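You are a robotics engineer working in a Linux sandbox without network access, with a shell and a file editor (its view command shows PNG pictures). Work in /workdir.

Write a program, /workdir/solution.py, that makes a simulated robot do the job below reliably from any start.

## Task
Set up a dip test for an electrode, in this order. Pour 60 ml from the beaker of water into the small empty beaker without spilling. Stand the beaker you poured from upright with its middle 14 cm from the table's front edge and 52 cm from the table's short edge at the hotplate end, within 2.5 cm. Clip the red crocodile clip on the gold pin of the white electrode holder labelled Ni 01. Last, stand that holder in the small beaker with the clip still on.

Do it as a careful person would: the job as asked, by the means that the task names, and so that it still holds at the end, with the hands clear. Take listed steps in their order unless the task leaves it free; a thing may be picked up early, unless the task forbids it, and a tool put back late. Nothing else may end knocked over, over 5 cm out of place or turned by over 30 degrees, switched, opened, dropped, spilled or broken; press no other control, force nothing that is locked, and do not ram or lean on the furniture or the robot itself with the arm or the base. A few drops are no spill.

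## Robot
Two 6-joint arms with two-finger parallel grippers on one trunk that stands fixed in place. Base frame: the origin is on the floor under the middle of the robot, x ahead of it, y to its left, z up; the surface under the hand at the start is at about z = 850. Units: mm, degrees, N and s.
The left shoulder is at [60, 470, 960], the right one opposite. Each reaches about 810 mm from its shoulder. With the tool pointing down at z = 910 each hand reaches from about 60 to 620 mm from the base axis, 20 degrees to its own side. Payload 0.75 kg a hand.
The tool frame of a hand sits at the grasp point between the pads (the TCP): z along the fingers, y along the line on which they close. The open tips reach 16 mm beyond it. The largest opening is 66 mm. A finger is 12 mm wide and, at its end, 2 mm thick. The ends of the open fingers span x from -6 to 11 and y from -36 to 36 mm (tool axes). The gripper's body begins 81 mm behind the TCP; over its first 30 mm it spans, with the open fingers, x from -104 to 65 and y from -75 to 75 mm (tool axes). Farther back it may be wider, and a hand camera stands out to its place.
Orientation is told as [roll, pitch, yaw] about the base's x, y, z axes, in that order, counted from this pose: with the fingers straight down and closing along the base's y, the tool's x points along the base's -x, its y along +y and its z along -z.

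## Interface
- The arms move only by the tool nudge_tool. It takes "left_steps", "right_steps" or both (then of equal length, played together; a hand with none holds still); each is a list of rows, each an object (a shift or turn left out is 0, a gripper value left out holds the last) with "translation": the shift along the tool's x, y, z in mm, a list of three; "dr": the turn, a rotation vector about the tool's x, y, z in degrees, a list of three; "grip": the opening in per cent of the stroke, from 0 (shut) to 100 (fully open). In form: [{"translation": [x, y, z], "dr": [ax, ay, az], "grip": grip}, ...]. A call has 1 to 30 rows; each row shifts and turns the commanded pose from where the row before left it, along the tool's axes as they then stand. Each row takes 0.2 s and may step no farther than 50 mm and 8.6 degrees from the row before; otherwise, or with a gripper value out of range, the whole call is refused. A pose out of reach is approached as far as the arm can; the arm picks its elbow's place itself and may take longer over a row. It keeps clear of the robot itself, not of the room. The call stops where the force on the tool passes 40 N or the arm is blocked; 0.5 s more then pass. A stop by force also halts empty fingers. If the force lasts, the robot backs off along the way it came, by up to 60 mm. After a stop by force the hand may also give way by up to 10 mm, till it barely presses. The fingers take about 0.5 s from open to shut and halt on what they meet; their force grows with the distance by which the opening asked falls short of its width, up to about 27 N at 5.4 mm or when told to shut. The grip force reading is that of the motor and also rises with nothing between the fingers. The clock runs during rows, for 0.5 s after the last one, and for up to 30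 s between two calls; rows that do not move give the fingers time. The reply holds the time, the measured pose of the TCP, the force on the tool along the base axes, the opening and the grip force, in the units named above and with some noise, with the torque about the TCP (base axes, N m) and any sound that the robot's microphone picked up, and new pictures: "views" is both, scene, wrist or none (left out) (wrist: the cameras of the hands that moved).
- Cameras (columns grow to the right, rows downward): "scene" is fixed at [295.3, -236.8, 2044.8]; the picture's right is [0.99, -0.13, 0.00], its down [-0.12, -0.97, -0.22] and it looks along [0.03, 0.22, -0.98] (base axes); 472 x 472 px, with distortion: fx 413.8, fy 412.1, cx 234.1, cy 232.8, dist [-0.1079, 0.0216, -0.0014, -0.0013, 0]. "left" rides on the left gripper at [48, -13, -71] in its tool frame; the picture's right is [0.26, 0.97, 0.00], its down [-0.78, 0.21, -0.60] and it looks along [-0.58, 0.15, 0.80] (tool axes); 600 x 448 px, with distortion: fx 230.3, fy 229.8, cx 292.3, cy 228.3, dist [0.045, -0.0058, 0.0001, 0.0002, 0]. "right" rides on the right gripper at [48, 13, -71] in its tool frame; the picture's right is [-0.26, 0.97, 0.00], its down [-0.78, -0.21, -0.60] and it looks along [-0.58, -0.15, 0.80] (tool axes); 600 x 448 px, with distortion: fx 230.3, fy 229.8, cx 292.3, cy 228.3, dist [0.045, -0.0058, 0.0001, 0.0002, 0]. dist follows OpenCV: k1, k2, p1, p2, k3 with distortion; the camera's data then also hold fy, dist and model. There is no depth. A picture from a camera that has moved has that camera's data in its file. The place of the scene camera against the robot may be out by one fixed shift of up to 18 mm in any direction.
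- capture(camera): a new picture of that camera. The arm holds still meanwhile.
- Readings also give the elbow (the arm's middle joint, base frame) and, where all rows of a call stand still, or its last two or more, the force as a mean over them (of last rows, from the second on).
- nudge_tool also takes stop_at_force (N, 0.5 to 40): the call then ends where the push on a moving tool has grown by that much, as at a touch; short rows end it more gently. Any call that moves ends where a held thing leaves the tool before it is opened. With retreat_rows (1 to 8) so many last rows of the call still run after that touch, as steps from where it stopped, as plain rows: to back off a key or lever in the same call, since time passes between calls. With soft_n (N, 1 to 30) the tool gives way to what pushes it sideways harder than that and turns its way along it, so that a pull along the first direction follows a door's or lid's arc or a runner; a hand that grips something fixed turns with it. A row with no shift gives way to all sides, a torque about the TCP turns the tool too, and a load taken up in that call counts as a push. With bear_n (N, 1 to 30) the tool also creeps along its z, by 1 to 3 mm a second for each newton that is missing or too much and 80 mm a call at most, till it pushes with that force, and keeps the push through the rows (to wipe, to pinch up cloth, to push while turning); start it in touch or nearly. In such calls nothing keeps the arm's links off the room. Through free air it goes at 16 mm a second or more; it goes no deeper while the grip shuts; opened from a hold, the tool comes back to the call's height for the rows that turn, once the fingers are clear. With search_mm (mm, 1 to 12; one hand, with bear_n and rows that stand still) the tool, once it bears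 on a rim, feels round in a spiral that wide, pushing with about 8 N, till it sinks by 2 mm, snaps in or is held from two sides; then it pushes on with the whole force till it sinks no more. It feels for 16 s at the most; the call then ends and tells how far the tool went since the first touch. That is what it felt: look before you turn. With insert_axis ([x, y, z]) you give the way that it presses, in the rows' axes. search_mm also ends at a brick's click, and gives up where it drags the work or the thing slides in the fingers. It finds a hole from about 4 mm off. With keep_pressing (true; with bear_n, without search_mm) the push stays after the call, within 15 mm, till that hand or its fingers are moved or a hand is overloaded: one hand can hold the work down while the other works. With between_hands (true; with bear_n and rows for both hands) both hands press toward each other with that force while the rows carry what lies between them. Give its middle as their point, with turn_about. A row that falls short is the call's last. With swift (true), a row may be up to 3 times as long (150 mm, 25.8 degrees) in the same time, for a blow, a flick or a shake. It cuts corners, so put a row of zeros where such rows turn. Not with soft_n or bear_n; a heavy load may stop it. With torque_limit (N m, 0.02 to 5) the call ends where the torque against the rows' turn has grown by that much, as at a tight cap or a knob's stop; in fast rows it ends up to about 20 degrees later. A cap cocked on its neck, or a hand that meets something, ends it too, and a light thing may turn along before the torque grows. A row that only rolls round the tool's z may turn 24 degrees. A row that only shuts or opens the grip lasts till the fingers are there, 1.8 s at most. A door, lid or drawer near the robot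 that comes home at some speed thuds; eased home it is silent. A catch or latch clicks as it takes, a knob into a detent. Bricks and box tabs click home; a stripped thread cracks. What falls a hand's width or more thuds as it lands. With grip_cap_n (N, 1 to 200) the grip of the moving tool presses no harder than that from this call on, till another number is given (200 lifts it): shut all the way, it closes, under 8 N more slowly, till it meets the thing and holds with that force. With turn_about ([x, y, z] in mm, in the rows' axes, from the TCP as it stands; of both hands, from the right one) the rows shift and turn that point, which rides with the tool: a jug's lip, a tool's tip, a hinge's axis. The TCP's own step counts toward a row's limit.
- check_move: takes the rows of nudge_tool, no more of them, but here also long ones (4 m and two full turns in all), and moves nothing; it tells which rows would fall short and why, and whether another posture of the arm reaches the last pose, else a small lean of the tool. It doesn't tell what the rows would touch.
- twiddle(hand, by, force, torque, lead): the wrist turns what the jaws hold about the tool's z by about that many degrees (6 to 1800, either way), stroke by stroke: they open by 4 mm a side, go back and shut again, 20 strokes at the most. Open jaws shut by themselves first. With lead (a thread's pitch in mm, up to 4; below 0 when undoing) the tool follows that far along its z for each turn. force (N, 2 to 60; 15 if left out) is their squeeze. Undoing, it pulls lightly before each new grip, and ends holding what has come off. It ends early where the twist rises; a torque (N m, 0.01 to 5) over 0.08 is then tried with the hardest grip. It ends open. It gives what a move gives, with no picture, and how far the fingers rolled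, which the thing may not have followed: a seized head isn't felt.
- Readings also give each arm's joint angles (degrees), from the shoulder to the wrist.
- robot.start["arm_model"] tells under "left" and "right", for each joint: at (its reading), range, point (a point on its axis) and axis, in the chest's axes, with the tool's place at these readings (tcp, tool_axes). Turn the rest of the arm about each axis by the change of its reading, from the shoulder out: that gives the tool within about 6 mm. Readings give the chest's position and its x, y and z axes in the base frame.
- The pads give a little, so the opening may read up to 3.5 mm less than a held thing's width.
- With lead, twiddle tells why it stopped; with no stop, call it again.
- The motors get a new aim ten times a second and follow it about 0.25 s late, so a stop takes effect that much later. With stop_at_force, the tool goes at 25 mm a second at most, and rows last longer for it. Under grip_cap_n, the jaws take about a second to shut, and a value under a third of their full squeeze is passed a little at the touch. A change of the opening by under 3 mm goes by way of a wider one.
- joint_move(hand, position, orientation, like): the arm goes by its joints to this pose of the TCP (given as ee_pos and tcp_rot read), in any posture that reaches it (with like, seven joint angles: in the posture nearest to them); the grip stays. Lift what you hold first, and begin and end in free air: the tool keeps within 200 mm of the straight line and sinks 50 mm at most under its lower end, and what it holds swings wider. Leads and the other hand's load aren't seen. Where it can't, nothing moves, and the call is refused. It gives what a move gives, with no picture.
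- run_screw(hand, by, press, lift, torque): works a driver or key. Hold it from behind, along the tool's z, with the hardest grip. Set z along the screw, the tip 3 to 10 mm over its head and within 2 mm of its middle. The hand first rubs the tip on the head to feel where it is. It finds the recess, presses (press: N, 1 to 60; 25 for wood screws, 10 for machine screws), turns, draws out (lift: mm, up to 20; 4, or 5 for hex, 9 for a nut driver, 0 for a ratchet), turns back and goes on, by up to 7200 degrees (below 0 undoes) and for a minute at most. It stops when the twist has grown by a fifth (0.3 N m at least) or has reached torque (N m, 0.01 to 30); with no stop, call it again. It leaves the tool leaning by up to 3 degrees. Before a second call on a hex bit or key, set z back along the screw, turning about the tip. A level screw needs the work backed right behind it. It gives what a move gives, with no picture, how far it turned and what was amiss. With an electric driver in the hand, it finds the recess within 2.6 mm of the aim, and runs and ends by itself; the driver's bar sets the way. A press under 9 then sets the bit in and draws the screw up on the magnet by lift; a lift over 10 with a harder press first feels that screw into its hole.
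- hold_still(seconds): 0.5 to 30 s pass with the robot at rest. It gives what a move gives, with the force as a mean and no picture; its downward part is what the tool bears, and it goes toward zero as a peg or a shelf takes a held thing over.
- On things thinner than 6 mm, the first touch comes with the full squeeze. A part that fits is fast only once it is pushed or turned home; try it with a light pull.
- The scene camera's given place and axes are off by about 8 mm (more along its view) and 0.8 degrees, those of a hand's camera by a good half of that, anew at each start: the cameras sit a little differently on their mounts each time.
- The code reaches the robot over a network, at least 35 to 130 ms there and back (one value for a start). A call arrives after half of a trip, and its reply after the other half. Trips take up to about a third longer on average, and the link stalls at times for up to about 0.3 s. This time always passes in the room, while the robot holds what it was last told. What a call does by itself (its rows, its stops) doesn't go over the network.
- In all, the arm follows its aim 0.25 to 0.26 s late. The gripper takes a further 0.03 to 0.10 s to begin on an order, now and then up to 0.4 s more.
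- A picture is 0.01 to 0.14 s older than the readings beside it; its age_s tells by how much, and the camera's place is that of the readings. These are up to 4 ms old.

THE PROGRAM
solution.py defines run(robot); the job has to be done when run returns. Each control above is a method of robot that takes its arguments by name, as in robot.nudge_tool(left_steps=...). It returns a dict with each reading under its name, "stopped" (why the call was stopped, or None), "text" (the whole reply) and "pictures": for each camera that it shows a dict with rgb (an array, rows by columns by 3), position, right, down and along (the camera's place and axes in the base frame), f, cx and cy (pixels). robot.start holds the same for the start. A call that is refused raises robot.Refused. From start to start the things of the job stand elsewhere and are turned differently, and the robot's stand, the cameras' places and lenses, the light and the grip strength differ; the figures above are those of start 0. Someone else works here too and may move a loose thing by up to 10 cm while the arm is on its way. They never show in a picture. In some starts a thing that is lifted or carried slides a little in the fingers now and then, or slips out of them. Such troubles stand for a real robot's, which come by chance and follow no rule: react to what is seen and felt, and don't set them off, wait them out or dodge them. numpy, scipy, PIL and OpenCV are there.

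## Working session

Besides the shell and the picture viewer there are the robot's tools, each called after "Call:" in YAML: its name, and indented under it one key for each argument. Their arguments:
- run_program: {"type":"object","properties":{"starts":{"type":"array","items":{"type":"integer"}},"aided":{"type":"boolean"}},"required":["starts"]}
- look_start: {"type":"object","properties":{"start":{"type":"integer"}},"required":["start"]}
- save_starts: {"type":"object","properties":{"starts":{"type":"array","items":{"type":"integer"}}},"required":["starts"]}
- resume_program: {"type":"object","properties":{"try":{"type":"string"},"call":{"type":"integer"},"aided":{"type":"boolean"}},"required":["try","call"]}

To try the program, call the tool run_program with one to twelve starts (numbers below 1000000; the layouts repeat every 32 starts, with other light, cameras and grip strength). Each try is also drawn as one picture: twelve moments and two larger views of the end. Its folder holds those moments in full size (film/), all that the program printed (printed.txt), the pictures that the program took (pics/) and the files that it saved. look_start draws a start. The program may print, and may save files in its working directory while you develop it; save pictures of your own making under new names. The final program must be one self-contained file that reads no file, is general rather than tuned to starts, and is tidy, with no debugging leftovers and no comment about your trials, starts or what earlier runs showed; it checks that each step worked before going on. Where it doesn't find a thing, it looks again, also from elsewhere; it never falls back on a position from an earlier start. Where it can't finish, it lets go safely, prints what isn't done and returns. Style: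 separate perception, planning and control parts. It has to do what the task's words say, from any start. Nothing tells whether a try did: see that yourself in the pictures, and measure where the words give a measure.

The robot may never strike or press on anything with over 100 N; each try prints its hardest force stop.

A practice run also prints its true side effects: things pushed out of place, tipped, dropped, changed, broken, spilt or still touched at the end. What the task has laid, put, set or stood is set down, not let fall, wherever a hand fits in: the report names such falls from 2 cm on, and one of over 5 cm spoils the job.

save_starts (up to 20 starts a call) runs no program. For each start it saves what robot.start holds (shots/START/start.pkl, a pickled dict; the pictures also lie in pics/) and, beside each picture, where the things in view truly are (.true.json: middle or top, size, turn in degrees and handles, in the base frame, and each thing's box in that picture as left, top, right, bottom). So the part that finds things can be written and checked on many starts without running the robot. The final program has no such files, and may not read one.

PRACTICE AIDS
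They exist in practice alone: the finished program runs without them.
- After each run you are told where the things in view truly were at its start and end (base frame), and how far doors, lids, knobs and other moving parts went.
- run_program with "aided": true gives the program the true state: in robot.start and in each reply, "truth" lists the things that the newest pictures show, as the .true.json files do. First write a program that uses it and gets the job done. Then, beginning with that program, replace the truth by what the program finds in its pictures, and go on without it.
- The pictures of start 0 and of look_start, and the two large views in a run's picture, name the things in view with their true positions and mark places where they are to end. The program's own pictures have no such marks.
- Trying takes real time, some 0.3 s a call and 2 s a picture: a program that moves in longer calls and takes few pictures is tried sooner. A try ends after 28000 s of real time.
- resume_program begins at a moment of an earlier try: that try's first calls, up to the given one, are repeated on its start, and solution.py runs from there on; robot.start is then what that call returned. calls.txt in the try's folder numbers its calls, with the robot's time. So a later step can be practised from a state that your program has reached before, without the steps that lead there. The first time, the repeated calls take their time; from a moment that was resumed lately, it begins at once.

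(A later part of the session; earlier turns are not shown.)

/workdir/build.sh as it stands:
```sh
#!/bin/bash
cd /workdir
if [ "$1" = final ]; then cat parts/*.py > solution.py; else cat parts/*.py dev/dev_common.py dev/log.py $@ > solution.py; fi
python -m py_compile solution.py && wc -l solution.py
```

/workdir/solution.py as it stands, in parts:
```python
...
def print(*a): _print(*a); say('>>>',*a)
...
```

View /workdir/view/a.png

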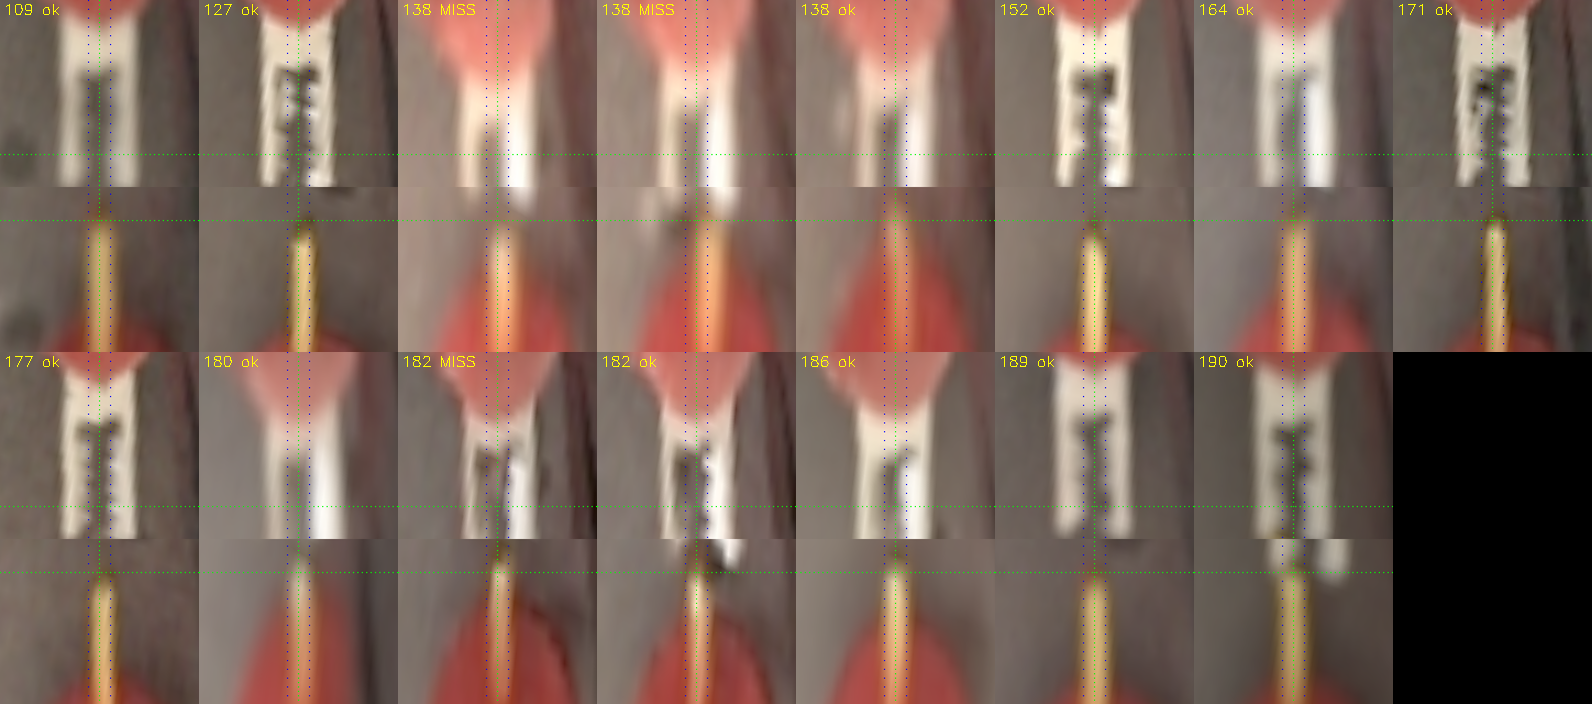

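```bash
cd /workdir && ./build.sh final && cat > dev/lint.py <<'E'
import ast,re,collections
src=open('/workdir/solution.py').read(); tree=ast.parse(src)
words=collections.Counter(re.findall(r'[A-Za-z_]\w*',src))
for n in ast.walk(tree):
    names=[]
    if isinstance(n,(ast.FunctionDef,ast.ClassDef)): names=[n.name]
    elif isinstance(n,(ast.Import,ast.ImportFrom)): names=[a.asname or a.name for a in n.names]
    elif isinstance(n,ast.Name) and isinstance(n.ctx,ast.Store): names=[n.id]
    elif isinstance(n,ast.Attribute) and isinstance(n.ctx,ast.Store): names=[n.attr]
    for x in names:
        if words[x]<2: print('unused',x,n.lineno)
    if isinstance(n,ast.FunctionDef):
        loads={m.id for m in ast.walk(n) if isinstance(m,ast.Name) and isinstance(m.ctx,ast.Load)}
        for x in {m.id for m in ast.walk(n) if isinstance(m,ast.Name) and isinstance(m.ctx,ast.Store)}|{a.arg for a in n.args.args}:
            if x not in loads and x not in('_','self'): print('unused local',n.name,x)
print('longest',sorted(((len(l),i+1) for i,l in enumerate(src.split('\n'))),reverse=True)[:6],'over120',sum(len(l)>120 for l in src.split('\n')))
E
python dev/lint.py; cat parts/20_view.py | sed -n 1,164p
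```

```text
2247 solution.py
unused __matmul__ 98
unused force 1410
longest [(144, 1278), (136, 1191), (135, 1051), (133, 948), (131, 1878), (131, 1674)] over120 38

# =============================================================== perception

class View:
    """A picture with its lens and the camera's pose."""

    def __init__(self, picture):
        self.rgb = np.ascontiguousarray(picture["rgb"])
        axes = np.column_stack([picture["right"], picture["down"], picture["along"]])
        self.pose = Pose(np.array(picture["position"], float), Rotation.from_matrix(axes).as_matrix())
        self.focal = np.array([picture["f"], picture.get("fy", picture["f"])], float)
        self.centre = np.array([picture["cx"], picture["cy"]], float)
        self.dist = np.array(picture.get("dist", np.zeros(5)), float)
        self.grey = cv2.cvtColor(self.rgb, cv2.COLOR_RGB2GRAY).astype(np.float32)
        self.free = np.ones(self.grey.shape, np.uint8)
        red, green, blue = np.moveaxis(self.rgb.astype(np.float32), 2, 0)
        self.channels = {"light": np.log(self.grey + 15), "red": (red - (green + blue) / 2) / (red + 40)}
        self.fields = {}
        self.holes = np.empty((0, 2))

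    def pixels_of(self, local):
        """Pixels of points in the camera's own frame; far outside for those it can't see."""
        depth = np.maximum(local[..., 2], 1e-6)
        x, y = local[..., 0] / depth, local[..., 1] / depth
        unseen = x * x + y * y > 3.2
        r2 = np.minimum(x * x + y * y, 3.2)
        k1, k2, p1, p2, k3 = self.dist
        gain = 1 + r2 * (k1 + r2 * (k2 + r2 * k3))
        bent = np.stack([x * gain + 2 * p1 * x * y + p2 * (r2 + 2 * x * x),
                         y * gain + p1 * (r2 + 2 * y * y) + 2 * p2 * x * y], -1)
        return np.where(unseen[..., None], -1000.0, bent * self.focal + self.centre)

    def project(self, points):
        return self.pixels_of(self.pose.local(points))

    def local_rays(self, pixels):
        lens = np.array([[self.focal[0], 0, self.centre[0]], [0, self.focal[1], self.centre[1]], [0, 0, 1]])
        flat = cv2.undistortPointsIter(np.asarray(pixels, float).reshape(-1, 1, 2), lens, self.dist,
                                       None, None, (cv2.TERM_CRITERIA_COUNT, 20, 0))[:, 0]
        return np.column_stack([flat, np.ones(len(flat))])

    def rays(self, pixels):
        return self.local_rays(pixels) @ self.pose.rot.T

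    def on_level(self, pixels, height):
        """Where the rays through these pixels meet the level plane this high above the table."""
        rays = self.rays(pixels)
        reach = (TABLE_Z + height - self.pose.pos[2]) / np.minimum(rays[:, 2], -1e-3)
        return self.pose.pos + rays * reach[:, None]

    def sees(self, points):
        """Which points lie in the picture and clear of the camera's own fingers."""
        return pick(self.free, self.project(points), cv2.INTER_NEAREST, cv2.BORDER_CONSTANT) > 0

    def sample(self, image, points):
        return pick(image, self.project(points))

    def edges(self, channel, sigma):
        if (channel, sigma) not in self.fields:
            self.fields[channel, sigma] = edge_field(self.channels[channel], sigma)
        return self.fields[channel, sigma]


def pick(image, pixels, how=cv2.INTER_LINEAR, border=cv2.BORDER_REPLICATE):
    """Values of an image at an array of pixels of any shape."""
    flat = pixels.reshape(-1, 2).astype(np.float32)
    padded = np.resize(flat, (math.ceil(len(flat) / 512), 512, 2))
    values = cv2.remap(image, padded, None, how, borderMode=border).reshape(-1, *image.shape[2:])
    return values[:len(flat)].reshape(pixels.shape[:-1] + image.shape[2:])


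def blurred(image, sigma):
    return cv2.GaussianBlur(image, (0, 0), sigma)


def edge_field(image, sigma):
    """Products xx, xy and yy of the image's slopes, spread over about sigma pixels."""
    down, across = np.gradient(blurred(image, 0.55 + 0.25 * sigma))
    return blurred(np.dstack([across * across, across * down, down * down]), sigma)


def level_patch(centre, half, step, height):
    """Points of a level square above the table: rows along x, columns along y."""
    ticks = np.arange(-half, half + step / 2, step)
    x, y = np.meshgrid(centre[0] + ticks, centre[1] + ticks, indexing="ij")
    return np.stack([x, y, np.full_like(x, TABLE_Z + height)], -1)


# ---- the hole lattice

def find_holes(view):
    """Pixels of the dark dots that look like the table's holes, and their contrast."""
    patch = level_patch(view.pose.pos, np.clip(2.6 * (view.pose.pos[2] - TABLE_Z), 240, 380), 1.0, 0)
    pixels = view.project(patch)
    top = pick(blurred(view.grey, 0.6), pixels)
    seen = pick(view.free, pixels, cv2.INTER_NEAREST, cv2.BORDER_CONSTANT)
    ground = cv2.medianBlur(top.astype(np.uint8), 15).astype(np.float32)
    dark = blurred(np.clip((ground - top) / (ground + 8), 0, 1), 1.5)
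    peak = (dark == cv2.dilate(dark, np.ones((13, 13)))) & (dark > 0.07) & (dark > 3.2 * cv2.blur(dark, (17, 17)))
    rows, cols = np.nonzero(peak & (cv2.erode(seen, np.ones((11, 11)), borderValue=0) > 0))
    if len(rows) == 0:
        return np.empty((0, 2)), np.empty(0)
    offsets = np.arange(-4, 5)
    windows = dark[rows[:, None, None] + offsets[:, None], cols[:, None, None] + offsets]
    weights = np.maximum(windows - 0.5 * dark[rows, cols][:, None, None], 0)
    points = patch[rows, cols]
    points[:, :2] += np.column_stack([weights.sum(2) @ offsets, weights.sum(1) @ offsets]) / weights.sum((1, 2))[:, None]
    return view.project(points), dark[rows, cols]


def table_spots(rays, camera):
    world = rays @ camera.rot.T
    return camera.pos[:2] + world[:, :2] * ((TABLE_Z - camera.pos[2]) / np.minimum(world[:, 2], -1e-3))[:, None]


def improve_camera(rays, nodes, camera, prior):
    """One step toward the camera pose that puts the rays on these points of the table."""
    spots = table_spots(rays, camera)
    arms = np.column_stack([spots, np.full(len(spots), TABLE_Z)]) - camera.pos
    slide = np.zeros((len(rays), 2, 3))
    slide[:, 0, 0] = slide[:, 1, 1] = 1
    slide[:, :, 2] = -arms[:, :2] / arms[:, 2:]
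    jac = np.concatenate([slide, slide @ np.radians(np.stack([np.cross(a, arms) for a in np.eye(3)], -1))], 2)
    miss = spots - nodes
    sigma = 0.4 + (arms ** 2).sum(1) / abs(arms[:, 2]) / 600
    weight = 1 / np.sqrt(sigma ** 2 + (miss ** 2).sum(1) / 2)
    tie = np.array([0.01, 0.01, 0.1, 0.2, 0.2, 0.2])
    off = np.concatenate([camera.pos - prior.pos, rotation_vector(camera.rot @ prior.rot.T)])
    change = -np.linalg.lstsq(np.vstack([(jac * weight[:, None, None]).reshape(-1, 6), np.diag(tie)]),
                              np.concatenate([(miss * weight[:, None]).ravel(), off * tie]), rcond=None)[0]
    return Pose(camera.pos + change[:3], rotation(change[3:]) @ camera.rot)


def grow_lattice(rays, seed, camera):
    """Match the dots to the lattice outward from one of them: the camera's pose and the matched dots."""
    camera = prior = camera.shifted(-np.append(table_spots(rays, camera)[seed], 0))
    for radius, slack in ((42, 5.5), (62, 4.5), (90, 4), (130, 3.5), (200, 3), (700, 3), (700, 2.5)):
        spots = table_spots(rays, camera)
        nodes = np.round(spots / HOLE_PITCH) * HOLE_PITCH
        good = (np.linalg.norm(spots - nodes, axis=1) < slack) & (np.linalg.norm(spots, axis=1) < radius)
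        if good.sum() < 4:
            return camera, np.zeros(len(rays), bool)
        for _ in range(2):
            camera = improve_camera(rays[good], nodes[good], camera, prior)
    return camera, np.linalg.norm(table_spots(rays, camera) - nodes, axis=1) < 1.5


def pose_over_lattice(view):
    """The camera's pose that fits the holes, nearest to the view's own, and the pixels of these holes."""
    pixels, contrast = find_holes(view)
    if len(pixels) < 12:
        return None, pixels[:0]
    rays = view.local_rays(pixels)
    spots = table_spots(rays, view.pose)
    gaps = abs(spots[:, None] - spots[None])
    long, short = gaps.max(2), gaps.min(2)
    neighbours = ((abs(long - HOLE_PITCH) < 4.5) & ((short < 4.5) | (abs(short - HOLE_PITCH) < 4.5))).sum(1)
    fits = [grow_lattice(rays, seed, view.pose) for seed in np.argsort(-(neighbours + contrast))[:5]]
    camera, matched = max(fits, key=lambda fit: fit[1].sum())
    if matched.sum() < max(14, 0.25 * len(pixels)):
        return None, pixels[:0]
    return camera.shifted(whole_steps(view.pose.pos - camera.pos)), pixels[matched]
```

Call:
run_program:
  starts: [200,201,202,203,204,205,206,207,208,209,210,211]

```text
start 200: the program ran to its end; ended at 392 s after 233 calls; force stops 0; side effects: none; picture: runs/035_start200/film.png
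truly, at the start (base frame, mm): rinse beaker middle [451.0, 157.0, 892.0], turned -174.0 degrees; small beaker middle [421.0, -21.0, 886.0], turned -152.0 degrees; optical table front edge top [325.0, 80.0, 850.0], turned -90.0 degrees; red crocodile clip middle [471.0, -171.0, 855.0], turned 0.0 degrees; electrode holder middle [391.0, -90.0, 856.0], turned -90.0 degrees; red lead middle [545.0, -362.0, 852.0]
truly, at the end (base frame, mm): rinse beaker middle [335.0, 175.0, 892.0], turned -149.0 degrees; small beaker middle [421.0, -22.0, 886.0], turned -152.0 degrees; optical table front edge top [325.0, 80.0, 850.0], turned -90.0 degrees; red crocodile clip middle [413.0, -71.0, 970.0], turned -162.0 degrees; electrode holder middle [421.0, -33.0, 907.0], turned 165.0 degrees; notebook middle [330.0, -645.0, 856.0], turned -94.0 degrees; red lead middle [523.0, -249.0, 866.0]; long stir bar middle [550.0, -585.0, 858.0], turned -88.0 degrees; glass dish middle [550.0, -585.0, 856.0], turned -90.0 degrees; marker pen middle [495.0, -700.0, 859.0], turned -84.0 degrees; webcam middle [689.0, -348.0, 909.0], turned -90.0 degrees
truly, parts that move: heat knob turns from 0 (shut) to 280 (open) degrees: 0 at the start, 0 to 0 on the way, 0 at the end; stirring speed knob turns from 0 (shut) to 280 (open) degrees: 0 at the start, 0 to 0 on the way, 0 at the end
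Could not clip the red clip on the holder's pin: the clip has slipped in the fingers.
The dip test is set up.

start 201: the program ran to its end; ended at 320 s after 196 calls; force stops 0; side effects: none; picture: runs/035_start201/film.png
truly, at the start (base frame, mm): rinse beaker middle [462.0, 191.0, 892.0], turned 17.0 degrees; small beaker middle [437.0, 84.0, 886.0], turned 169.0 degrees; optical table front edge top [375.0, 80.0, 850.0], turned -90.0 degrees; red crocodile clip middle [521.0, -171.0, 855.0], turned 0.0 degrees; electrode holder middle [441.0, -90.0, 856.0], turned -90.0 degrees
truly, at the end (base frame, mm): rinse beaker middle [379.0, 175.0, 892.0], turned 29.0 degrees; small beaker middle [437.0, 84.0, 886.0], turned 169.0 degrees; optical table front edge top [375.0, 80.0, 850.0], turned -90.0 degrees; red crocodile clip middle [434.0, 35.0, 970.0], turned -167.0 degrees; electrode holder middle [438.0, 73.0, 907.0], turned -151.0 degrees; notebook middle [380.0, -645.0, 856.0], turned -94.0 degrees; red lead middle [568.0, -245.0, 866.0]; medium stir bar middle [584.0, -585.0, 858.0], turned -96.0 degrees; long stir bar middle [600.0, -585.0, 858.0], turned -88.0 degrees; glass dish middle [600.0, -585.0, 856.0], turned -90.0 degrees
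truly, parts that move: heat knob turns from 0 (shut) to 280 (open) degrees: 0 at the start, 0 to 0 on the way, 0 at the end; stirring speed knob turns from 0 (shut) to 280 (open) degrees: 0 at the start, 0 to 0 on the way, 0 at the end; potentiostat power button slides from 0 (shut) to 2 (open) mm: -0 at the start, -0 to -0 on the way, -0 at the end
The dip test is set up.

start 202: the program ran to its end; ended at 444 s after 270 calls; force stops 0; side effects: none; picture: runs/035_start202/film.png
truly, at the start (base frame, mm): rinse beaker middle [481.0, 123.0, 892.0], turned 96.0 degrees; small beaker middle [367.0, 66.0, 886.0], turned -100.0 degrees; optical table front edge top [425.0, 80.0, 850.0], turned -90.0 degrees; red crocodile clip middle [571.0, -171.0, 855.0], turned 0.0 degrees; electrode holder middle [491.0, -90.0, 856.0], turned -90.0 degrees
truly, at the end (base frame, mm): rinse beaker middle [431.0, 176.0, 892.0], turned -165.0 degrees; small beaker middle [367.0, 66.0, 886.0], turned -100.0 degrees; optical table front edge top [425.0, 80.0, 850.0], turned -90.0 degrees; red crocodile clip middle [369.0, 18.0, 971.0], turned 180.0 degrees; electrode holder middle [369.0, 55.0, 907.0], turned 161.0 degrees; notebook middle [430.0, -645.0, 856.0], turned -94.0 degrees; red lead middle [592.0, -248.0, 866.0]; glass dish middle [650.0, -585.0, 856.0], turned -90.0 degrees
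truly, parts that move: stirring speed knob turns from 0 (shut) to 280 (open) degrees: 0 at the start, 0 to 0 on the way, 0 at the end; heat knob turns from 0 (shut) to 280 (open) degrees: 0 at the start, 0 to 0 on the way, 0 at the end; potentiostat power button slides from 0 (shut) to 2 (open) mm: -0 at the start, -0 to -0 on the way, -0 at the end
The dip test is set up.

start 203: the program ran to its end; ended at 421 s after 249 calls; force stops 0; side effects: none; picture: runs/035_start203/film.png
truly, at the start (base frame, mm): rinse beaker middle [509.0, 95.0, 892.0], turned 115.0 degrees; small beaker middle [413.0, 14.0, 886.0], turned 159.0 degrees; optical table front edge top [375.0, 30.0, 850.0], turned -90.0 degrees; red crocodile clip middle [521.0, -221.0, 855.0], turned 0.0 degrees; electrode holder middle [441.0, -140.0, 856.0], turned -90.0 degrees
truly, at the end (base frame, mm): rinse beaker middle [387.0, 126.0, 892.0], turned -133.0 degrees; small beaker middle [413.0, 14.0, 886.0], turned 160.0 degrees; optical table front edge top [375.0, 30.0, 850.0], turned -90.0 degrees; red crocodile clip middle [416.0, -33.0, 972.0], turned 179.0 degrees; electrode holder middle [414.0, 3.0, 907.0], turned -159.0 degrees; red lead middle [563.0, -303.0, 865.0]; notebook middle [380.0, -695.0, 856.0], turned -94.0 degrees; long stir bar middle [600.0, -635.0, 858.0], turned -88.0 degrees; glass dish middle [600.0, -635.0, 856.0], turned -90.0 degrees
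truly, parts that move: heat knob turns from 0 (shut) to 280 (open) degrees: 0 at the start, 0 to 0 on the way, 0 at the end; stirring speed knob turns from 0 (shut) to 280 (open) degrees: 0 at the start, 0 to 0 on the way, 0 at the end; potentiostat power button slides from 0 (shut) to 2 (open) mm: -0 at the start, -0 to -0 on the way, -0 at the end
The dip test is set up.

start 204: the program ran to its end; ended at 331 s after 199 calls; force stops 0; side effects: none; picture: runs/035_start204/film.png
truly, at the start (base frame, mm): rinse beaker middle [473.0, 142.0, 892.0], turned 91.0 degrees; small beaker middle [452.0, -6.0, 886.0], turned -67.0 degrees; optical table front edge top [375.0, 30.0, 850.0], turned -90.0 degrees; red crocodile clip middle [521.0, -221.0, 855.0], turned 0.0 degrees; electrode holder middle [441.0, -140.0, 856.0], turned -90.0 degrees
truly, at the end (base frame, mm): rinse beaker middle [382.0, 122.0, 892.0], turned 44.0 degrees; small beaker middle [452.0, -6.0, 886.0], turned -67.0 degrees; optical table front edge top [375.0, 30.0, 850.0], turned -90.0 degrees; red crocodile clip middle [454.0, -54.0, 971.0], turned -173.0 degrees; electrode holder middle [455.0, -16.0, 907.0], turned 169.0 degrees; red lead middle [571.0, -313.0, 865.0]; notebook middle [380.0, -695.0, 856.0], turned -94.0 degrees; medium stir bar middle [584.0, -635.0, 858.0], turned -96.0 degrees; long stir bar middle [600.0, -635.0, 858.0], turned -88.0 degrees; glass dish middle [600.0, -635.0, 856.0], turned -90.0 degrees; short stir bar middle [616.0, -635.0, 858.0], turned -80.0 degrees
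truly, parts that move: heat knob turns from 0 (shut) to 280 (open) degrees: 0 at the start, 0 to 0 on the way, 0 at the end; stirring speed knob turns from 0 (shut) to 280 (open) degrees: 0 at the start, 0 to 0 on the way, 0 at the end; potentiostat power button slides from 0 (shut) to 2 (open) mm: -0 at the start, -0 to -0 on the way, -0 at the end; potentiostat run button slides from 0 (shut) to 2 (open) mm: -0 at the start, -0 to -0 on the way, -0 at the end
The dip test is set up.

start 205: the program ran to its end; ended at 415 s after 268 calls; force stops 0; side effects: none; picture: runs/035_start205/film.png
truly, at the start (base frame, mm): rinse beaker middle [464.0, 191.0, 892.0], turned 83.0 degrees; small beaker middle [410.0, -20.0, 886.0], turned -15.0 degrees; optical table front edge top [375.0, 80.0, 850.0], turned -90.0 degrees; red crocodile clip middle [521.0, -171.0, 855.0], turned 0.0 degrees; electrode holder middle [441.0, -90.0, 856.0], turned -90.0 degrees
truly, at the end (base frame, mm): rinse beaker middle [379.0, 166.0, 892.0], turned 44.0 degrees; small beaker middle [410.0, -20.0, 886.0], turned -15.0 degrees; optical table front edge top [375.0, 80.0, 850.0], turned -90.0 degrees; red crocodile clip middle [412.0, -67.0, 972.0], turned -180.0 degrees; electrode holder middle [412.0, -31.0, 907.0], turned 167.0 degrees; notebook middle [380.0, -645.0, 856.0], turned -94.0 degrees; red lead middle [563.0, -287.0, 865.0]; long stir bar middle [600.0, -585.0, 858.0], turned -88.0 degrees; glass dish middle [600.0, -585.0, 856.0], turned -90.0 degrees; marker pen middle [545.0, -700.0, 859.0], turned -84.0 degrees
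truly, parts that move: heat knob turns from 0 (shut) to 280 (open) degrees: 0 at the start, 0 to 0 on the way, 0 at the end; stirring speed knob turns from 0 (shut) to 280 (open) degrees: 0 at the start, 0 to 0 on the way, 0 at the end; potentiostat power button slides from 0 (shut) to 2 (open) mm: -0 at the start, -0 to -0 on the way, -0 at the end; potentiostat run button slides from 0 (shut) to 2 (open) mm: -0 at the start, -0 to -0 on the way, -0 at the end
Could not clip the red clip on the holder's pin: the clip doesn't take on the pin.
The dip test is set up.

start 206: the program ran to its end; ended at 328 s after 207 calls; force stops 0; side effects: none; picture: runs/035_start206/film.png
truly, at the start (base frame, mm): rinse beaker middle [456.0, 255.0, 892.0], turned 83.0 degrees; small beaker middle [382.0, 72.0, 886.0], turned 169.0 degrees; optical table front edge top [325.0, 80.0, 850.0], turned -90.0 degrees; red crocodile clip middle [471.0, -171.0, 855.0], turned 0.0 degrees; electrode holder middle [391.0, -90.0, 856.0], turned -90.0 degrees
truly, at the end (base frame, mm): rinse beaker middle [332.0, 177.0, 892.0], turned -48.0 degrees; small beaker middle [382.0, 72.0, 886.0], turned 169.0 degrees; optical table front edge top [325.0, 80.0, 850.0], turned -90.0 degrees; red crocodile clip middle [385.0, 24.0, 971.0], turned -175.0 degrees; electrode holder middle [385.0, 62.0, 907.0], turned 167.0 degrees; notebook middle [330.0, -645.0, 856.0], turned -94.0 degrees; red lead middle [517.0, -250.0, 865.0]; long stir bar middle [550.0, -585.0, 858.0], turned -88.0 degrees; glass dish middle [550.0, -585.0, 856.0], turned -90.0 degrees; marker pen middle [495.0, -700.0, 859.0], turned -84.0 degrees; webcam middle [689.0, -348.0, 909.0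], turned -90.0 degrees
truly, parts that move: heat knob turns from 0 (shut) to 280 (open) degrees: 0 at the start, 0 to 0 on the way, 0 at the end; stirring speed knob turns from 0 (shut) to 280 (open) degrees: 0 at the start, 0 to 0 on the way, 0 at the end; potentiostat power button slides from 0 (shut) to 2 (open) mm: -0 at the start, -0 to -0 on the way, -0 at the end; potentiostat run button slides from 0 (shut) to 2 (open) mm: -0 at the start, -0 to -0 on the way, -0 at the end
The dip test is set up.

start 207: the program ran to its end; ended at 421 s after 251 calls; force stops 0; side effects: none; picture: runs/035_start207/film.png
truly, at the start (base frame, mm): rinse beaker middle [454.0, 220.0, 892.0], turned 118.0 degrees; small beaker middle [360.0, 30.0, 886.0], turned 173.0 degrees; optical table front edge top [375.0, 30.0, 850.0], turned -90.0 degrees; red crocodile clip middle [521.0, -221.0, 855.0], turned 0.0 degrees; electrode holder middle [441.0, -140.0, 856.0], turned -90.0 degrees
truly, at the end (base frame, mm): rinse beaker middle [384.0, 124.0, 892.0], turned -137.0 degrees; small beaker middle [360.0, 30.0, 886.0], turned 174.0 degrees; optical table front edge top [375.0, 30.0, 850.0], turned -90.0 degrees; red crocodile clip middle [357.0, -18.0, 971.0], turned -176.0 degrees; electrode holder middle [362.0, 19.0, 907.0], turned -154.0 degrees; red lead middle [549.0, -295.0, 866.0]; notebook middle [380.0, -695.0, 856.0], turned -94.0 degrees; medium stir bar middle [584.0, -635.0, 858.0], turned -96.0 degrees
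truly, parts that move: heat knob turns from 0 (shut) to 280 (open) degrees: 0 at the start, 0 to 0 on the way, 0 at the end; stirring speed knob turns from 0 (shut) to 280 (open) degrees: 0 at the start, 0 to 0 on the way, 0 at the end; potentiostat power button slides from 0 (shut) to 2 (open) mm: -0 at the start, -0 to -0 on the way, -0 at the end; potentiostat run button slides from 0 (shut) to 2 (open) mm: -0 at the start, -0 to -0 on the way, -0 at the end
The dip test is set up.

start 208: the program ran to its end; ended at 289 s after 131 calls; force stops 0; side effects: none; picture: runs/035_start208/film.png
truly, at the start (base frame, mm): rinse beaker middle [496.0, 213.0, 892.0], turned 70.0 degrees; small beaker middle [477.0, 10.0, 886.0], turned -148.0 degrees; optical table front edge top [425.0, 80.0, 850.0], turned -90.0 degrees; red crocodile clip middle [571.0, -171.0, 855.0], turned 0.0 degrees; electrode holder middle [491.0, -90.0, 856.0], turned -90.0 degrees
truly, at the end (base frame, mm): rinse beaker middle [496.0, 213.0, 892.0], turned 70.0 degrees; small beaker middle [521.0, 81.0, 886.0], turned -150.0 degrees; optical table front edge top [425.0, 80.0, 850.0], turned -90.0 degrees; red crocodile clip middle [571.0, -171.0, 855.0], turned 0.0 degrees; electrode holder middle [491.0, -90.0, 856.0], turned -90.0 degrees; notebook middle [430.0, -645.0, 856.0], turned -94.0 degrees; paper strip middle [748.0, -18.0, 850.0], its own corners [[719.0, 254.0, 850.0], [718.0, -291.0, 850.0], [776.0, -291.0, 850.0], [777.0, 254.0, 850.0]], 100% lying open; red lead middle [645.0, -362.0, 852.0]; stirring speed knob middle [811.0, 407.0, 922.0], turned to 0.0 degrees (shut 0.0, open 280.0); medium stir bar middle [634.0, -585.0, 858.0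], turned -96.0 degrees; long stir bar middle [650.0, -585.0, 858.0], turned -88.0 degrees; glass dish middle [650.0, -585.0, 856.0], turned -90.0 degrees
truly, parts that move: stirring speed knob turns from 0 (shut) to 280 (open) degrees: 0 at the start, 0 to 0 on the way, 0 at the end; heat knob turns from 0 (shut) to 280 (open) degrees: 0 at the start, 0 to 0 on the way, 0 at the end
Could not pour 60 ml into the small beaker: the small beaker didn't stay in its place.
Could not pour 60 ml into the small beaker: the right hand has no place from which to see [509.  70. 921.].
Could not pour 60 ml into the small beaker: the right hand has no place from which to see [509.  70. 921.].
Could not pour 60 ml into the small beaker: the right hand has no place from which to see [509.  70. 921.].
Could not pour 60 ml into the small beaker: the right hand has no place from which to see [509.  70. 921.].
Could not pour 60 ml into the small beaker: the right hand has no place from which to see [509.  70. 921.].
Not done: pour 60 ml into the small beaker; stand the beaker at its place; clip the red clip on the holder's pin; stand the holder in the small beaker; see that the beaker is still at its place; take the hands back.

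start 209: the program ran to its end; ended at 441 s after 272 calls; force stops 0; side effects: none; picture: runs/035_start209/film.png
truly, at the start (base frame, mm): rinse beaker middle [503.0, 144.0, 892.0], turned 95.0 degrees; small beaker middle [443.0, -34.0, 886.0], turned 17.0 degrees; optical table front edge top [375.0, 30.0, 850.0], turned -90.0 degrees; red crocodile clip middle [521.0, -221.0, 855.0], turned 0.0 degrees; electrode holder middle [441.0, -140.0, 856.0], turned -90.0 degrees
truly, at the end (base frame, mm): rinse beaker middle [383.0, 129.0, 892.0], turned -118.0 degrees; small beaker middle [443.0, -34.0, 886.0], turned 17.0 degrees; optical table front edge top [375.0, 30.0, 850.0], turned -90.0 degrees; red crocodile clip middle [446.0, -82.0, 971.0], turned -171.0 degrees; electrode holder middle [447.0, -44.0, 907.0], turned -149.0 degrees; red lead middle [569.0, -322.0, 865.0]; notebook middle [380.0, -695.0, 856.0], turned -94.0 degrees; glass dish middle [600.0, -635.0, 856.0], turned -90.0 degrees
truly, parts that move: heat knob turns from 0 (shut) to 280 (open) degrees: 0 at the start, 0 to 0 on the way, 0 at the end; stirring speed knob turns from 0 (shut) to 280 (open) degrees: 0 at the start, 0 to 0 on the way, 0 at the end
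The dip test is set up.

start 210: the program ran to its end; ended at 325 s after 198 calls; force stops 0; side effects: none; picture: runs/035_start210/film.png
truly, at the start (base frame, mm): rinse beaker middle [505.0, 166.0, 892.0], turned 15.0 degrees; small beaker middle [390.0, 74.0, 886.0], turned -51.0 degrees; optical table front edge top [375.0, 80.0, 850.0], turned -90.0 degrees; red crocodile clip middle [521.0, -171.0, 855.0], turned 0.0 degrees; electrode holder middle [441.0, -90.0, 856.0], turned -90.0 degrees
truly, at the end (base frame, mm): rinse beaker middle [381.0, 175.0, 892.0], turned -2.0 degrees; small beaker middle [390.0, 74.0, 886.0], turned -50.0 degrees; optical table front edge top [375.0, 80.0, 850.0], turned -90.0 degrees; red crocodile clip middle [391.0, 26.0, 971.0], turned -178.0 degrees; electrode holder middle [395.0, 63.0, 907.0], turned -176.0 degrees; notebook middle [380.0, -645.0, 856.0], turned -94.0 degrees; red lead middle [557.0, -248.0, 866.0]; medium stir bar middle [584.0, -585.0, 858.0], turned -96.0 degrees; long stir bar middle [600.0, -585.0, 858.0], turned -88.0 degrees; glass dish middle [600.0, -585.0, 856.0], turned -90.0 degrees; short stir bar middle [616.0, -585.0, 858.0], turned -80.0 degrees; marker pen middle [545.0, -700.0, 859.0], turned -84.0 degrees
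truly, parts that move: heat knob turns from 0 (shut) to 280 (open) degrees: 0 at the start, 0 to 0 on the way, 0 at the end; stirring speed knob turns from 0 (shut) to 280 (open) degrees: 0 at the start, 0 to 0 on the way, 0 at the end
The dip test is set up.

start 211: the program ran to its end; ended at 372 s after 244 calls; force stops 0; side effects: none; picture: runs/035_start211/film.png
truly, at the start (base frame, mm): rinse beaker middle [493.0, 148.0, 892.0], turned -3.0 degrees; small beaker middle [421.0, 18.0, 886.0], turned 178.0 degrees; optical table front edge top [425.0, 80.0, 850.0], turned -90.0 degrees; red crocodile clip middle [571.0, -171.0, 855.0], turned 0.0 degrees; electrode holder middle [491.0, -90.0, 856.0], turned -90.0 degrees
truly, at the end (base frame, mm): rinse beaker middle [431.0, 178.0, 892.0], turned -45.0 degrees; small beaker middle [422.0, 18.0, 886.0], turned 178.0 degrees; optical table front edge top [425.0, 80.0, 850.0], turned -90.0 degrees; red crocodile clip middle [411.0, -13.0, 983.0], turned 178.0 degrees; electrode holder middle [418.0, 5.0, 912.0], turned -157.0 degrees; notebook middle [430.0, -645.0, 856.0], turned -94.0 degrees; red lead middle [604.0, -269.0, 869.0]; long stir bar middle [650.0, -585.0, 858.0], turned -88.0 degrees; glass dish middle [650.0, -585.0, 856.0], turned -90.0 degrees
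truly, parts that move: stirring speed knob turns from 0 (shut) to 280 (open) degrees: 0 at the start, 0 to 0 on the way, 0 at the end; heat knob turns from 0 (shut) to 280 (open) degrees: 0 at the start, 0 to 0 on the way, 0 at the end; potentiostat power button slides from 0 (shut) to 2 (open) mm: -0 at the start, -0 to -0 on the way, -0 at the end; potentiostat run button slides from 0 (shut) to 2 (open) mm: -0 at the start, -0 to -0 on the way, -0 at the end
The dip test is set up.
```

```bash
cd /workdir && ls . parts dev && cat parts/70_bench.py && cat parts/50_plan.py
```

```text
.:
__pycache__
build.sh
dev
old
parts
pics
runs
shots
solution.py
start0
view

dev:
cal.pkl
chk.py
crop.py
dev_common.py
e1.py
e10.py
e11.py
e12.py
e13.py
e14.py
e15.py
e16.py
e17.py
e2.py
e3.py
e4.py
e5.py
e6.py
e7.py
e8.py
e9.py
ed.py
holdset.pkl
holdset.py
kin.py
last.sh
layouts.py
lib0.py
lint.py
log.py
ls.py
mkset.py
mont.py
moves.py
pud.py
pud2.py
rd.py
spots.py
sv.py
t1.py
t10.py
t11.py
t12.py
t13.py
t14.py
t15.py
t16.py
t17.py
t18.py
t19.py
t2.py
t20.py
t21.py
t22.py
t23.py
t24.py
t25.py
t26.py
t27.py
t28.py
t29.py
t3.py
t30.py
t31.py
t32.py
t4.py
t5.py
t6.py
t7.py
t8.py
t9.py
util.py
vis.py
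x1.py

parts:
00_head.py
10_geometry.py
20_view.py
25_fit.py
30_things.py
35_small.py
50_plan.py
55_moves.py
60_arm.py
70_bench.py
75_water.py
77_electrode.py
80_run.py


# ---- looking

class Bench:
    """Both arms, and what they have seen of the table."""

    SWEEPS = {"left": [(360, 520, 220, 75, 10), (340, 330, 230, -85, 8), (480, 330, 220, -100, 8),
                       (400, 60, 210, -20, 10), (350, 190, 230, 0, 5)],
              "right": [(340, -250, 230, 85, 8), (480, -200, 210, 100, 10), (400, -60, 210, 20, 10), (380, -190, 220, 0, 5)]}
    OVER_BEAKERS, OVER_HOLDER = 94.0, 140.0
    RESTS = {"left": (300, 400, 220, -20, 10), "right": (300, -400, 220, 20, 10)}

    def __init__(self, robot):
        self.left, self.right = Arm(robot, "left"), Arm(robot, "right")
        self.front = self.side = None
        self.things = {}
        self.floor = self.OVER_BEAKERS

    def other(self, arm):
        return self.right if arm is self.left else self.left

    def space(self, arm, opening=None, other_postures=()):
        """The room for an arm's moves above all that stands on the table."""
        other = self.other(arm)
        points = [arm_points(other.calibration, q, other.outside()) for q in (other.q, *other_postures)]
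        beakers = [thing for thing in self.things.values() if isinstance(thing, Beaker)]
        back = math.inf if self.front is None else self.front + BARE_DEPTH
        return Space(arm.calibration, arm.outside(opening), cKDTree(np.vstack(points)), beakers, back, self.floor)

    def go_to(self, arm, x, y, height, azimuth, lean):
        """Swing an arm to a pose high above the table, if there is a way."""
        postures = arm.calibration.postures(Pose(at_height((x, y), height), tool_rotation(azimuth, lean)))
        goal, space = nearest(postures, np.array([0, 0, 90, 0, 90, 0])), self.space(arm)
        route = goal is not None and space.margin(goal) >= 0 and space.route(arm.q, goal)
        if route:
            arm.swing(route)
        return bool(route)

    def rest(self, arm):
        if not self.go_to(arm, *self.RESTS[arm.side]):
            raise Failure(f"the {arm.side} arm has no way back to its side")

    def rest_both(self):
        self.rest(self.right)
        self.rest(self.left)

    def sweep(self, arm, take_picture):
        return [take_picture() for stop in self.SWEEPS[arm.side] if self.go_to(arm, *stop)]

    def survey(self):
        """Calibrate both hands, and find the table's edges and all the things."""
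        for arm in (self.left, self.right):
            arm.take_command()
        views = {}
        for arm in (self.left, self.right):
            self.rest(self.other(arm))
            views[arm] = arm.calibrate([arm.first_snapshot, *self.sweep(arm, arm.snapshot)])
        self.rest(self.right)
        self.find_edges(views[self.left])
        self.shift_right_hand(views[self.right], whole_steps(self.left.calibration.base_shift - self.right.calibration.base_shift))
        for arm, kind in ((self.left, WATER_BEAKER), (self.left, SMALL_BEAKER), (self.right, HOLDER), (self.right, CLIP)):
            self.things[kind] = self.search(kind, views[arm])[0]
        self.match_hands(views[self.left], views[self.right])

    def find_edges(self, views):
        for _ in range(3):
            front, side = table_edge(views, -heading(0)), table_edge(views, heading(90))
            if front is not None and side is not None:
                self.front, self.side = -front, side
                return
            x, y = np.random.default_rng(len(views)).uniform(-30, 30, 2)
            stops = [(340 + x, 520 + y, 170, 60, 15), (300 + x, 250 + y, 170, -60, 0)]
            views = views + [self.left.look() for stop in stops if self.go_to(self.left, *stop)]
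        raise Failure("the table's edges can't be made out")

    def shift_right_hand(self, views, step):
        self.right.calibration.shift_table(step)
        for view in views:
            view.pose = view.pose.shifted(step)

    def match_hands(self, left_views, right_views):
        """Each hand knows the lattice only up to whole steps: take the step at which they see the same things."""
        small, holder = self.things[SMALL_BEAKER], self.things[HOLDER]

        def agreement(step):
            return (replace(small, foot=small.foot - step).refitted(right_views, 2.0).score
                    + replace(holder, pose=holder.pose.shifted(step)).refitted(left_views, 2.0).score - norm(step) / 1000)

        step = max(block(*[(0, -HOLE_PITCH, HOLE_PITCH)] * 2, (0,)), key=agreement)
        self.shift_right_hand(right_views, step)
        for kind in (HOLDER, CLIP):
            self.things[kind].pose = self.things[kind].pose.shifted(step)

    def search(self, kind, views, centre=None):
        """Where the pictures may show a thing, around a place or anywhere, the likeliest first."""
        half = 0.46 * BARE_DEPTH
        squares = [([self.front + half, y], half) for y in (-half, half)] if centre is None else [(centre, 130.0)]
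        taken = [thing.top for thing in self.things.values() if isinstance(thing, Beaker) and thing.kind is not kind]
        found = [thing for square in squares for thing in kind.candidates(views, *square)]
        return sorted(found, key=lambda thing: any(norm(thing.top - top) < 45 for top in taken) - thing.score)

    def look_at(self, arm, target, distances, slant=0.0, side=None, space=None):
        """Take a picture of a point from about this far off the vertical, and from this side if one is given."""
        def cost(sight):
            aside = 0.0 if side is None else abs(wrap(azimuth_of(-sight) - side)) / 50
            return abs(math.degrees(math.acos(-sight[2])) - slant) / 10 + aside

        route = (space or self.space(arm)).viewpoint(arm.q, target, distances, cost)
        if route is None:
            raise Hidden(f"the {arm.side} hand has no place from which to see {target.round()}")
        arm.swing(route)
        return arm.look()

    def guesses(self, arm, kind):
        """Where a thing may be: where it was, then near there, then anywhere on the table."""
        last, views = self.things[kind], []
        yield last
        with suppress(Hidden):
            for slant, side in ((0, None), (25, 180)):
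                views.append(self.look_at(arm, at_height(last.top, 0), (300, 250), slant, side))
            yield from self.search(kind, views, last.top)[:2]
        views += self.sweep(arm, arm.look) or [arm.look()]
        yield from self.search(kind, views)[:3]

    def locate(self, arm, kind):
        """Find a thing and measure its place from close above."""
        for guess in self.guesses(arm, kind):
            with suppress(Hidden):
                view = self.look_at(arm, guess.top, (145, 180, 220))
                thing = guess.refitted([view], 6.0)
                if thing.score > kind.CLEAR_FIT:
                    self.things[kind] = self.examine(arm, thing, view) if isinstance(thing, Beaker) else thing
                    return self.things[kind]
        raise Failure(f"the {kind.name} is nowhere to be seen")

    def examine(self, arm, beaker, from_above):
        """Look at a beaker from its sides too, for its spout and its water."""
        views = [from_above]
        near_side = azimuth_of(arm.chain.shoulder - beaker.foot)
        for turn in (-45, 45, 0, 90):
            views.append(self.look_at(arm, beaker.top - 20 * UP, (180, 220), 40.0, near_side + turn))
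            beaker, lead = with_spout(views, beaker)
            if len(views) > 2 and lead > 0.03:
                break
        beaker = replace(beaker, ml=water_in(views[1:], beaker), score=score_at(views, beaker.kind, beaker.pose))
        if not beaker.refitted(views[-1:], 1.0).score > 0.15:
            raise Failure(f"the {beaker.kind.name} didn't stay in its place")
        return beaker

    def watch(self, arm, other_postures=(), side=90.0):
        """Place an idle hand where it sees the small beaker, out of the other arm's way."""
        space = replace(self.space(arm, other_postures=other_postures), apart=42.0)
        target = self.things[SMALL_BEAKER].top
        if arm is self.right:
            return self.look_at(arm, target, (180, 220, 260), 45.0, -side, space)
        return self.look_at(arm, target + 20 * UP, (210, 250, 300, 350), 50.0, side, replace(space, sight=0.75))

    def small_stays(self, view):
        """Whether a watching hand's picture shows the small beaker where it was. If it shows it elsewhere, that is noted."""
        small = self.things[SMALL_BEAKER]
        seen = small.refitted([view], 5.0)
        if seen.score > 0.125 and norm(seen.foot - small.foot) < 3.5:
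            return True
        seen = self.search(SMALL_BEAKER, [view], small.top)[0]
        if seen.score > SMALL_BEAKER.CLEAR_FIT:
            self.things[SMALL_BEAKER] = replace(small, foot=seen.foot)
        return False

    def check_small(self, view):
        if not self.small_stays(view):
            raise Failure("the small beaker isn't where it was")

    def watched_small(self, arm):
        """The small beaker, found anew if the watching hand no longer sees it in its place."""
        if not self.small_stays(arm.look()):
            if self.other(arm).load is None:
                self.rest(self.other(arm))
            self.locate(arm, SMALL_BEAKER)
            self.watch(arm)
        return self.things[SMALL_BEAKER]

    def withdraw(self, arm):
        """Draw an empty hand back along its fingers and raise it above all that stands on the table."""
        def lowest():
            return arm.pose.apply(arm.outside())[:, 2].min() - TABLE_Z

        if lowest() < self.floor:
            back = -arm.pose.rot[:, 2] if arm.pose.rot[2, 2] > -0.7 else UP
            arm.move(arm.pose.shifted(65 * back), speed=35)
        while lowest() < self.floor:
            higher = nearest(arm.calibration.postures(arm.pose.shifted((self.floor + 6 - lowest()) * UP)), arm.q)
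            arm.swing([arm.q - [0, 4, 0, 0, 0, 0] if higher is None else higher], speed=90)


# ================================================================= planning

STRAIGHT_WRIST = 6.0


def hand_points(opening):
    """Points on the outside of the gripper, in the tool frame."""
    points = []
    for back in np.linspace(0, 97, 17):
        xs = np.linspace(-1.5 - 0.36 * back, 9.5 + 0.22 * back + 0.15 * max(back - 35, 0), 6)
        for y in (opening / 2 + 0.09 * back, opening / 2 + 2 + 0.46 * back):
            points += [[x, side * y, 16 - back] for x in xs for side in (1, -1)]
    for z in (-81, -111):
        points += [[x, y, z] for x in np.linspace(-104, 65, 9) for y in np.linspace(-75, 75, 9)]
    points += [[x, y, -66] for x in (38, 60) for y in (-25, 0, 25)]
    points += [[*(50 * heading(angle))[:2], z] for angle in range(0, 360, 45) for z in (-140, -175, -210)]
    return np.array(points, float)


def arm_points(calibration, q, hand):
    """Points on the outside of a forearm and of its hand at these joint readings."""
    _, joints, axes = calibration.chain.links(q)
    across = np.array([axes[2], np.cross(axes[2], axes[3])])
    girth = 48 * np.array([heading(angle)[:2] for angle in range(0, 360, 60)]) @ across
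    forearm = np.linspace(joints[2], joints[3], 9)[:, None] + girth + calibration.values[12:]
    return np.vstack([calibration.tool(q).apply(hand), forearm.reshape(-1, 3)])


def sampled(poses, step=12.0, angle=4.0):
    """Poses at short intervals along the straight lines through the given ones."""
    samples = [poses[0]]
    for start, end in zip(poses, poses[1:]):
        distance, turn = start.gap(end)
        count = max(1, math.ceil(distance / step), math.ceil(turn / angle))
        samples += [start.toward(end, (index + 1) / count) for index in range(count)]
    return samples


def strain(chain, q):
    """Grows where the wrist or the elbow is nearly straight, or a joint is near its end."""
    return max(0.0, 20 - abs(q[4])) / 10 + max(0.0, 50 - q[2]) / 8 + max(0.0, 10 - chain.room(q)) / 5


@dataclass
class Space:
    """The room in which one arm may move, with what it has to keep clear of."""

    calibration: Calibration
    hand: np.ndarray
    other_arm: cKDTree
    beakers: list
    back: float
    floor: float = 25.0
    gap: float = 20.0
    apart: float = 30.0
    sight: float = 0.95

    def margin(self, q):
        """By how much the arm keeps its distances at these joint readings."""
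        points = arm_points(self.calibration, q, self.hand)
        height = points[:, 2] - TABLE_Z
        return min(height.min() - self.floor,
                   np.maximum(self.back - points[:, 0], height - EQUIPMENT_HEIGHT).min(),
                   self.other_arm.query(points, distance_upper_bound=80)[0].min() - self.apart,
                   *[beaker.distance(points) - self.gap for beaker in self.beakers])

    def line(self, poses, q):
        """Postures that take the tool smoothly and freely through the poses from near q, or None."""
        postures = []
        for pose in sampled(poses):
            q = nearest(self.calibration.postures(pose), q)
            if q is None or abs(q[4]) < STRAIGHT_WRIST or (postures and abs(q - postures[-1]).max() > 20):
                return None
            postures.append(q)
        return postures if all(self.margin(q) >= 0 for q in postures[::-1]) else None

    def strain(self, *poses):
        """The strain of the easiest postures for these poses, added up; infinite out of reach."""
        return sum(min((strain(self.calibration.chain, q) for q in self.calibration.postures(pose)), default=math.inf)
                   for pose in poses)

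    def ways_to(self, start, pose):
        """The free routes to each posture for a pose."""
        goals = sorted(self.calibration.postures(pose), key=lambda q: strain(self.calibration.chain, q) + abs(q - start).max() / 200)
        return filter(None, (self.route(start, q) for q in goals if self.margin(q) >= 0))

    def route(self, start, goal):
        """Postures to swing through on a free way from start to goal, or None."""
        least = min(0.0, self.margin(start) - 1)

        def free(a, b):
            return all(self.margin(q) >= least for q in np.linspace(a, b, 2 + int(abs((b - a) * [2, 2, 2, 1, 1, 1]).max() / 4)))

        for lift, fold in ((0, 0), (7, 0), (15, 0), (25, 0), (25, 25), (45, 35)):
            way = [start, *[q + [0, -lift, fold, 0, 0, 0] for q in (start, goal) if lift], goal]
            if all(self.calibration.chain.room(q) > 0 for q in way[1:]) and all(map(free, way, way[1:])):
                return way[1:]
        return None

    def hides(self, camera, target):
        """Whether the other arm stands in the cone from the camera to a ball around the target, up to its share `sight`."""
        shares = np.linspace(0.1, self.sight, 12)
        return bool((self.other_arm.query(camera + shares[:, None] * (target - camera))[0] < 10 + 30 * shares).any())

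    def viewpoint(self, start, target, distances, cost):
        """A route to a posture whose camera sees the target; cost rates the line of sight."""
        mount = self.calibration.mount()
        sight = rotation([0, -17, 0]) @ UP
        options = []
        for azimuth in range(-180, 180, 15):
            for lean in range(-80, 61, 10):
                rot = tool_rotation(azimuth, lean)
                for rank, distance in enumerate(distances):
                    camera = target - distance * rot @ sight
                    for q in self.calibration.postures(Pose(camera - rot @ (mount.pos * [1, 0, 1]), rot)):
                        effort = abs(q - start).max() / 120 + strain(self.calibration.chain, q)
                        options.append((cost(rot @ sight) + 0.7 * rank + effort, camera, q))
        for _, camera, q in sorted(options, key=lambda option: option[0]):
            if self.margin(q) >= 0 and not self.hides(camera, target):
                way = self.route(start, q)
                if way:
                    return way
        return None
```

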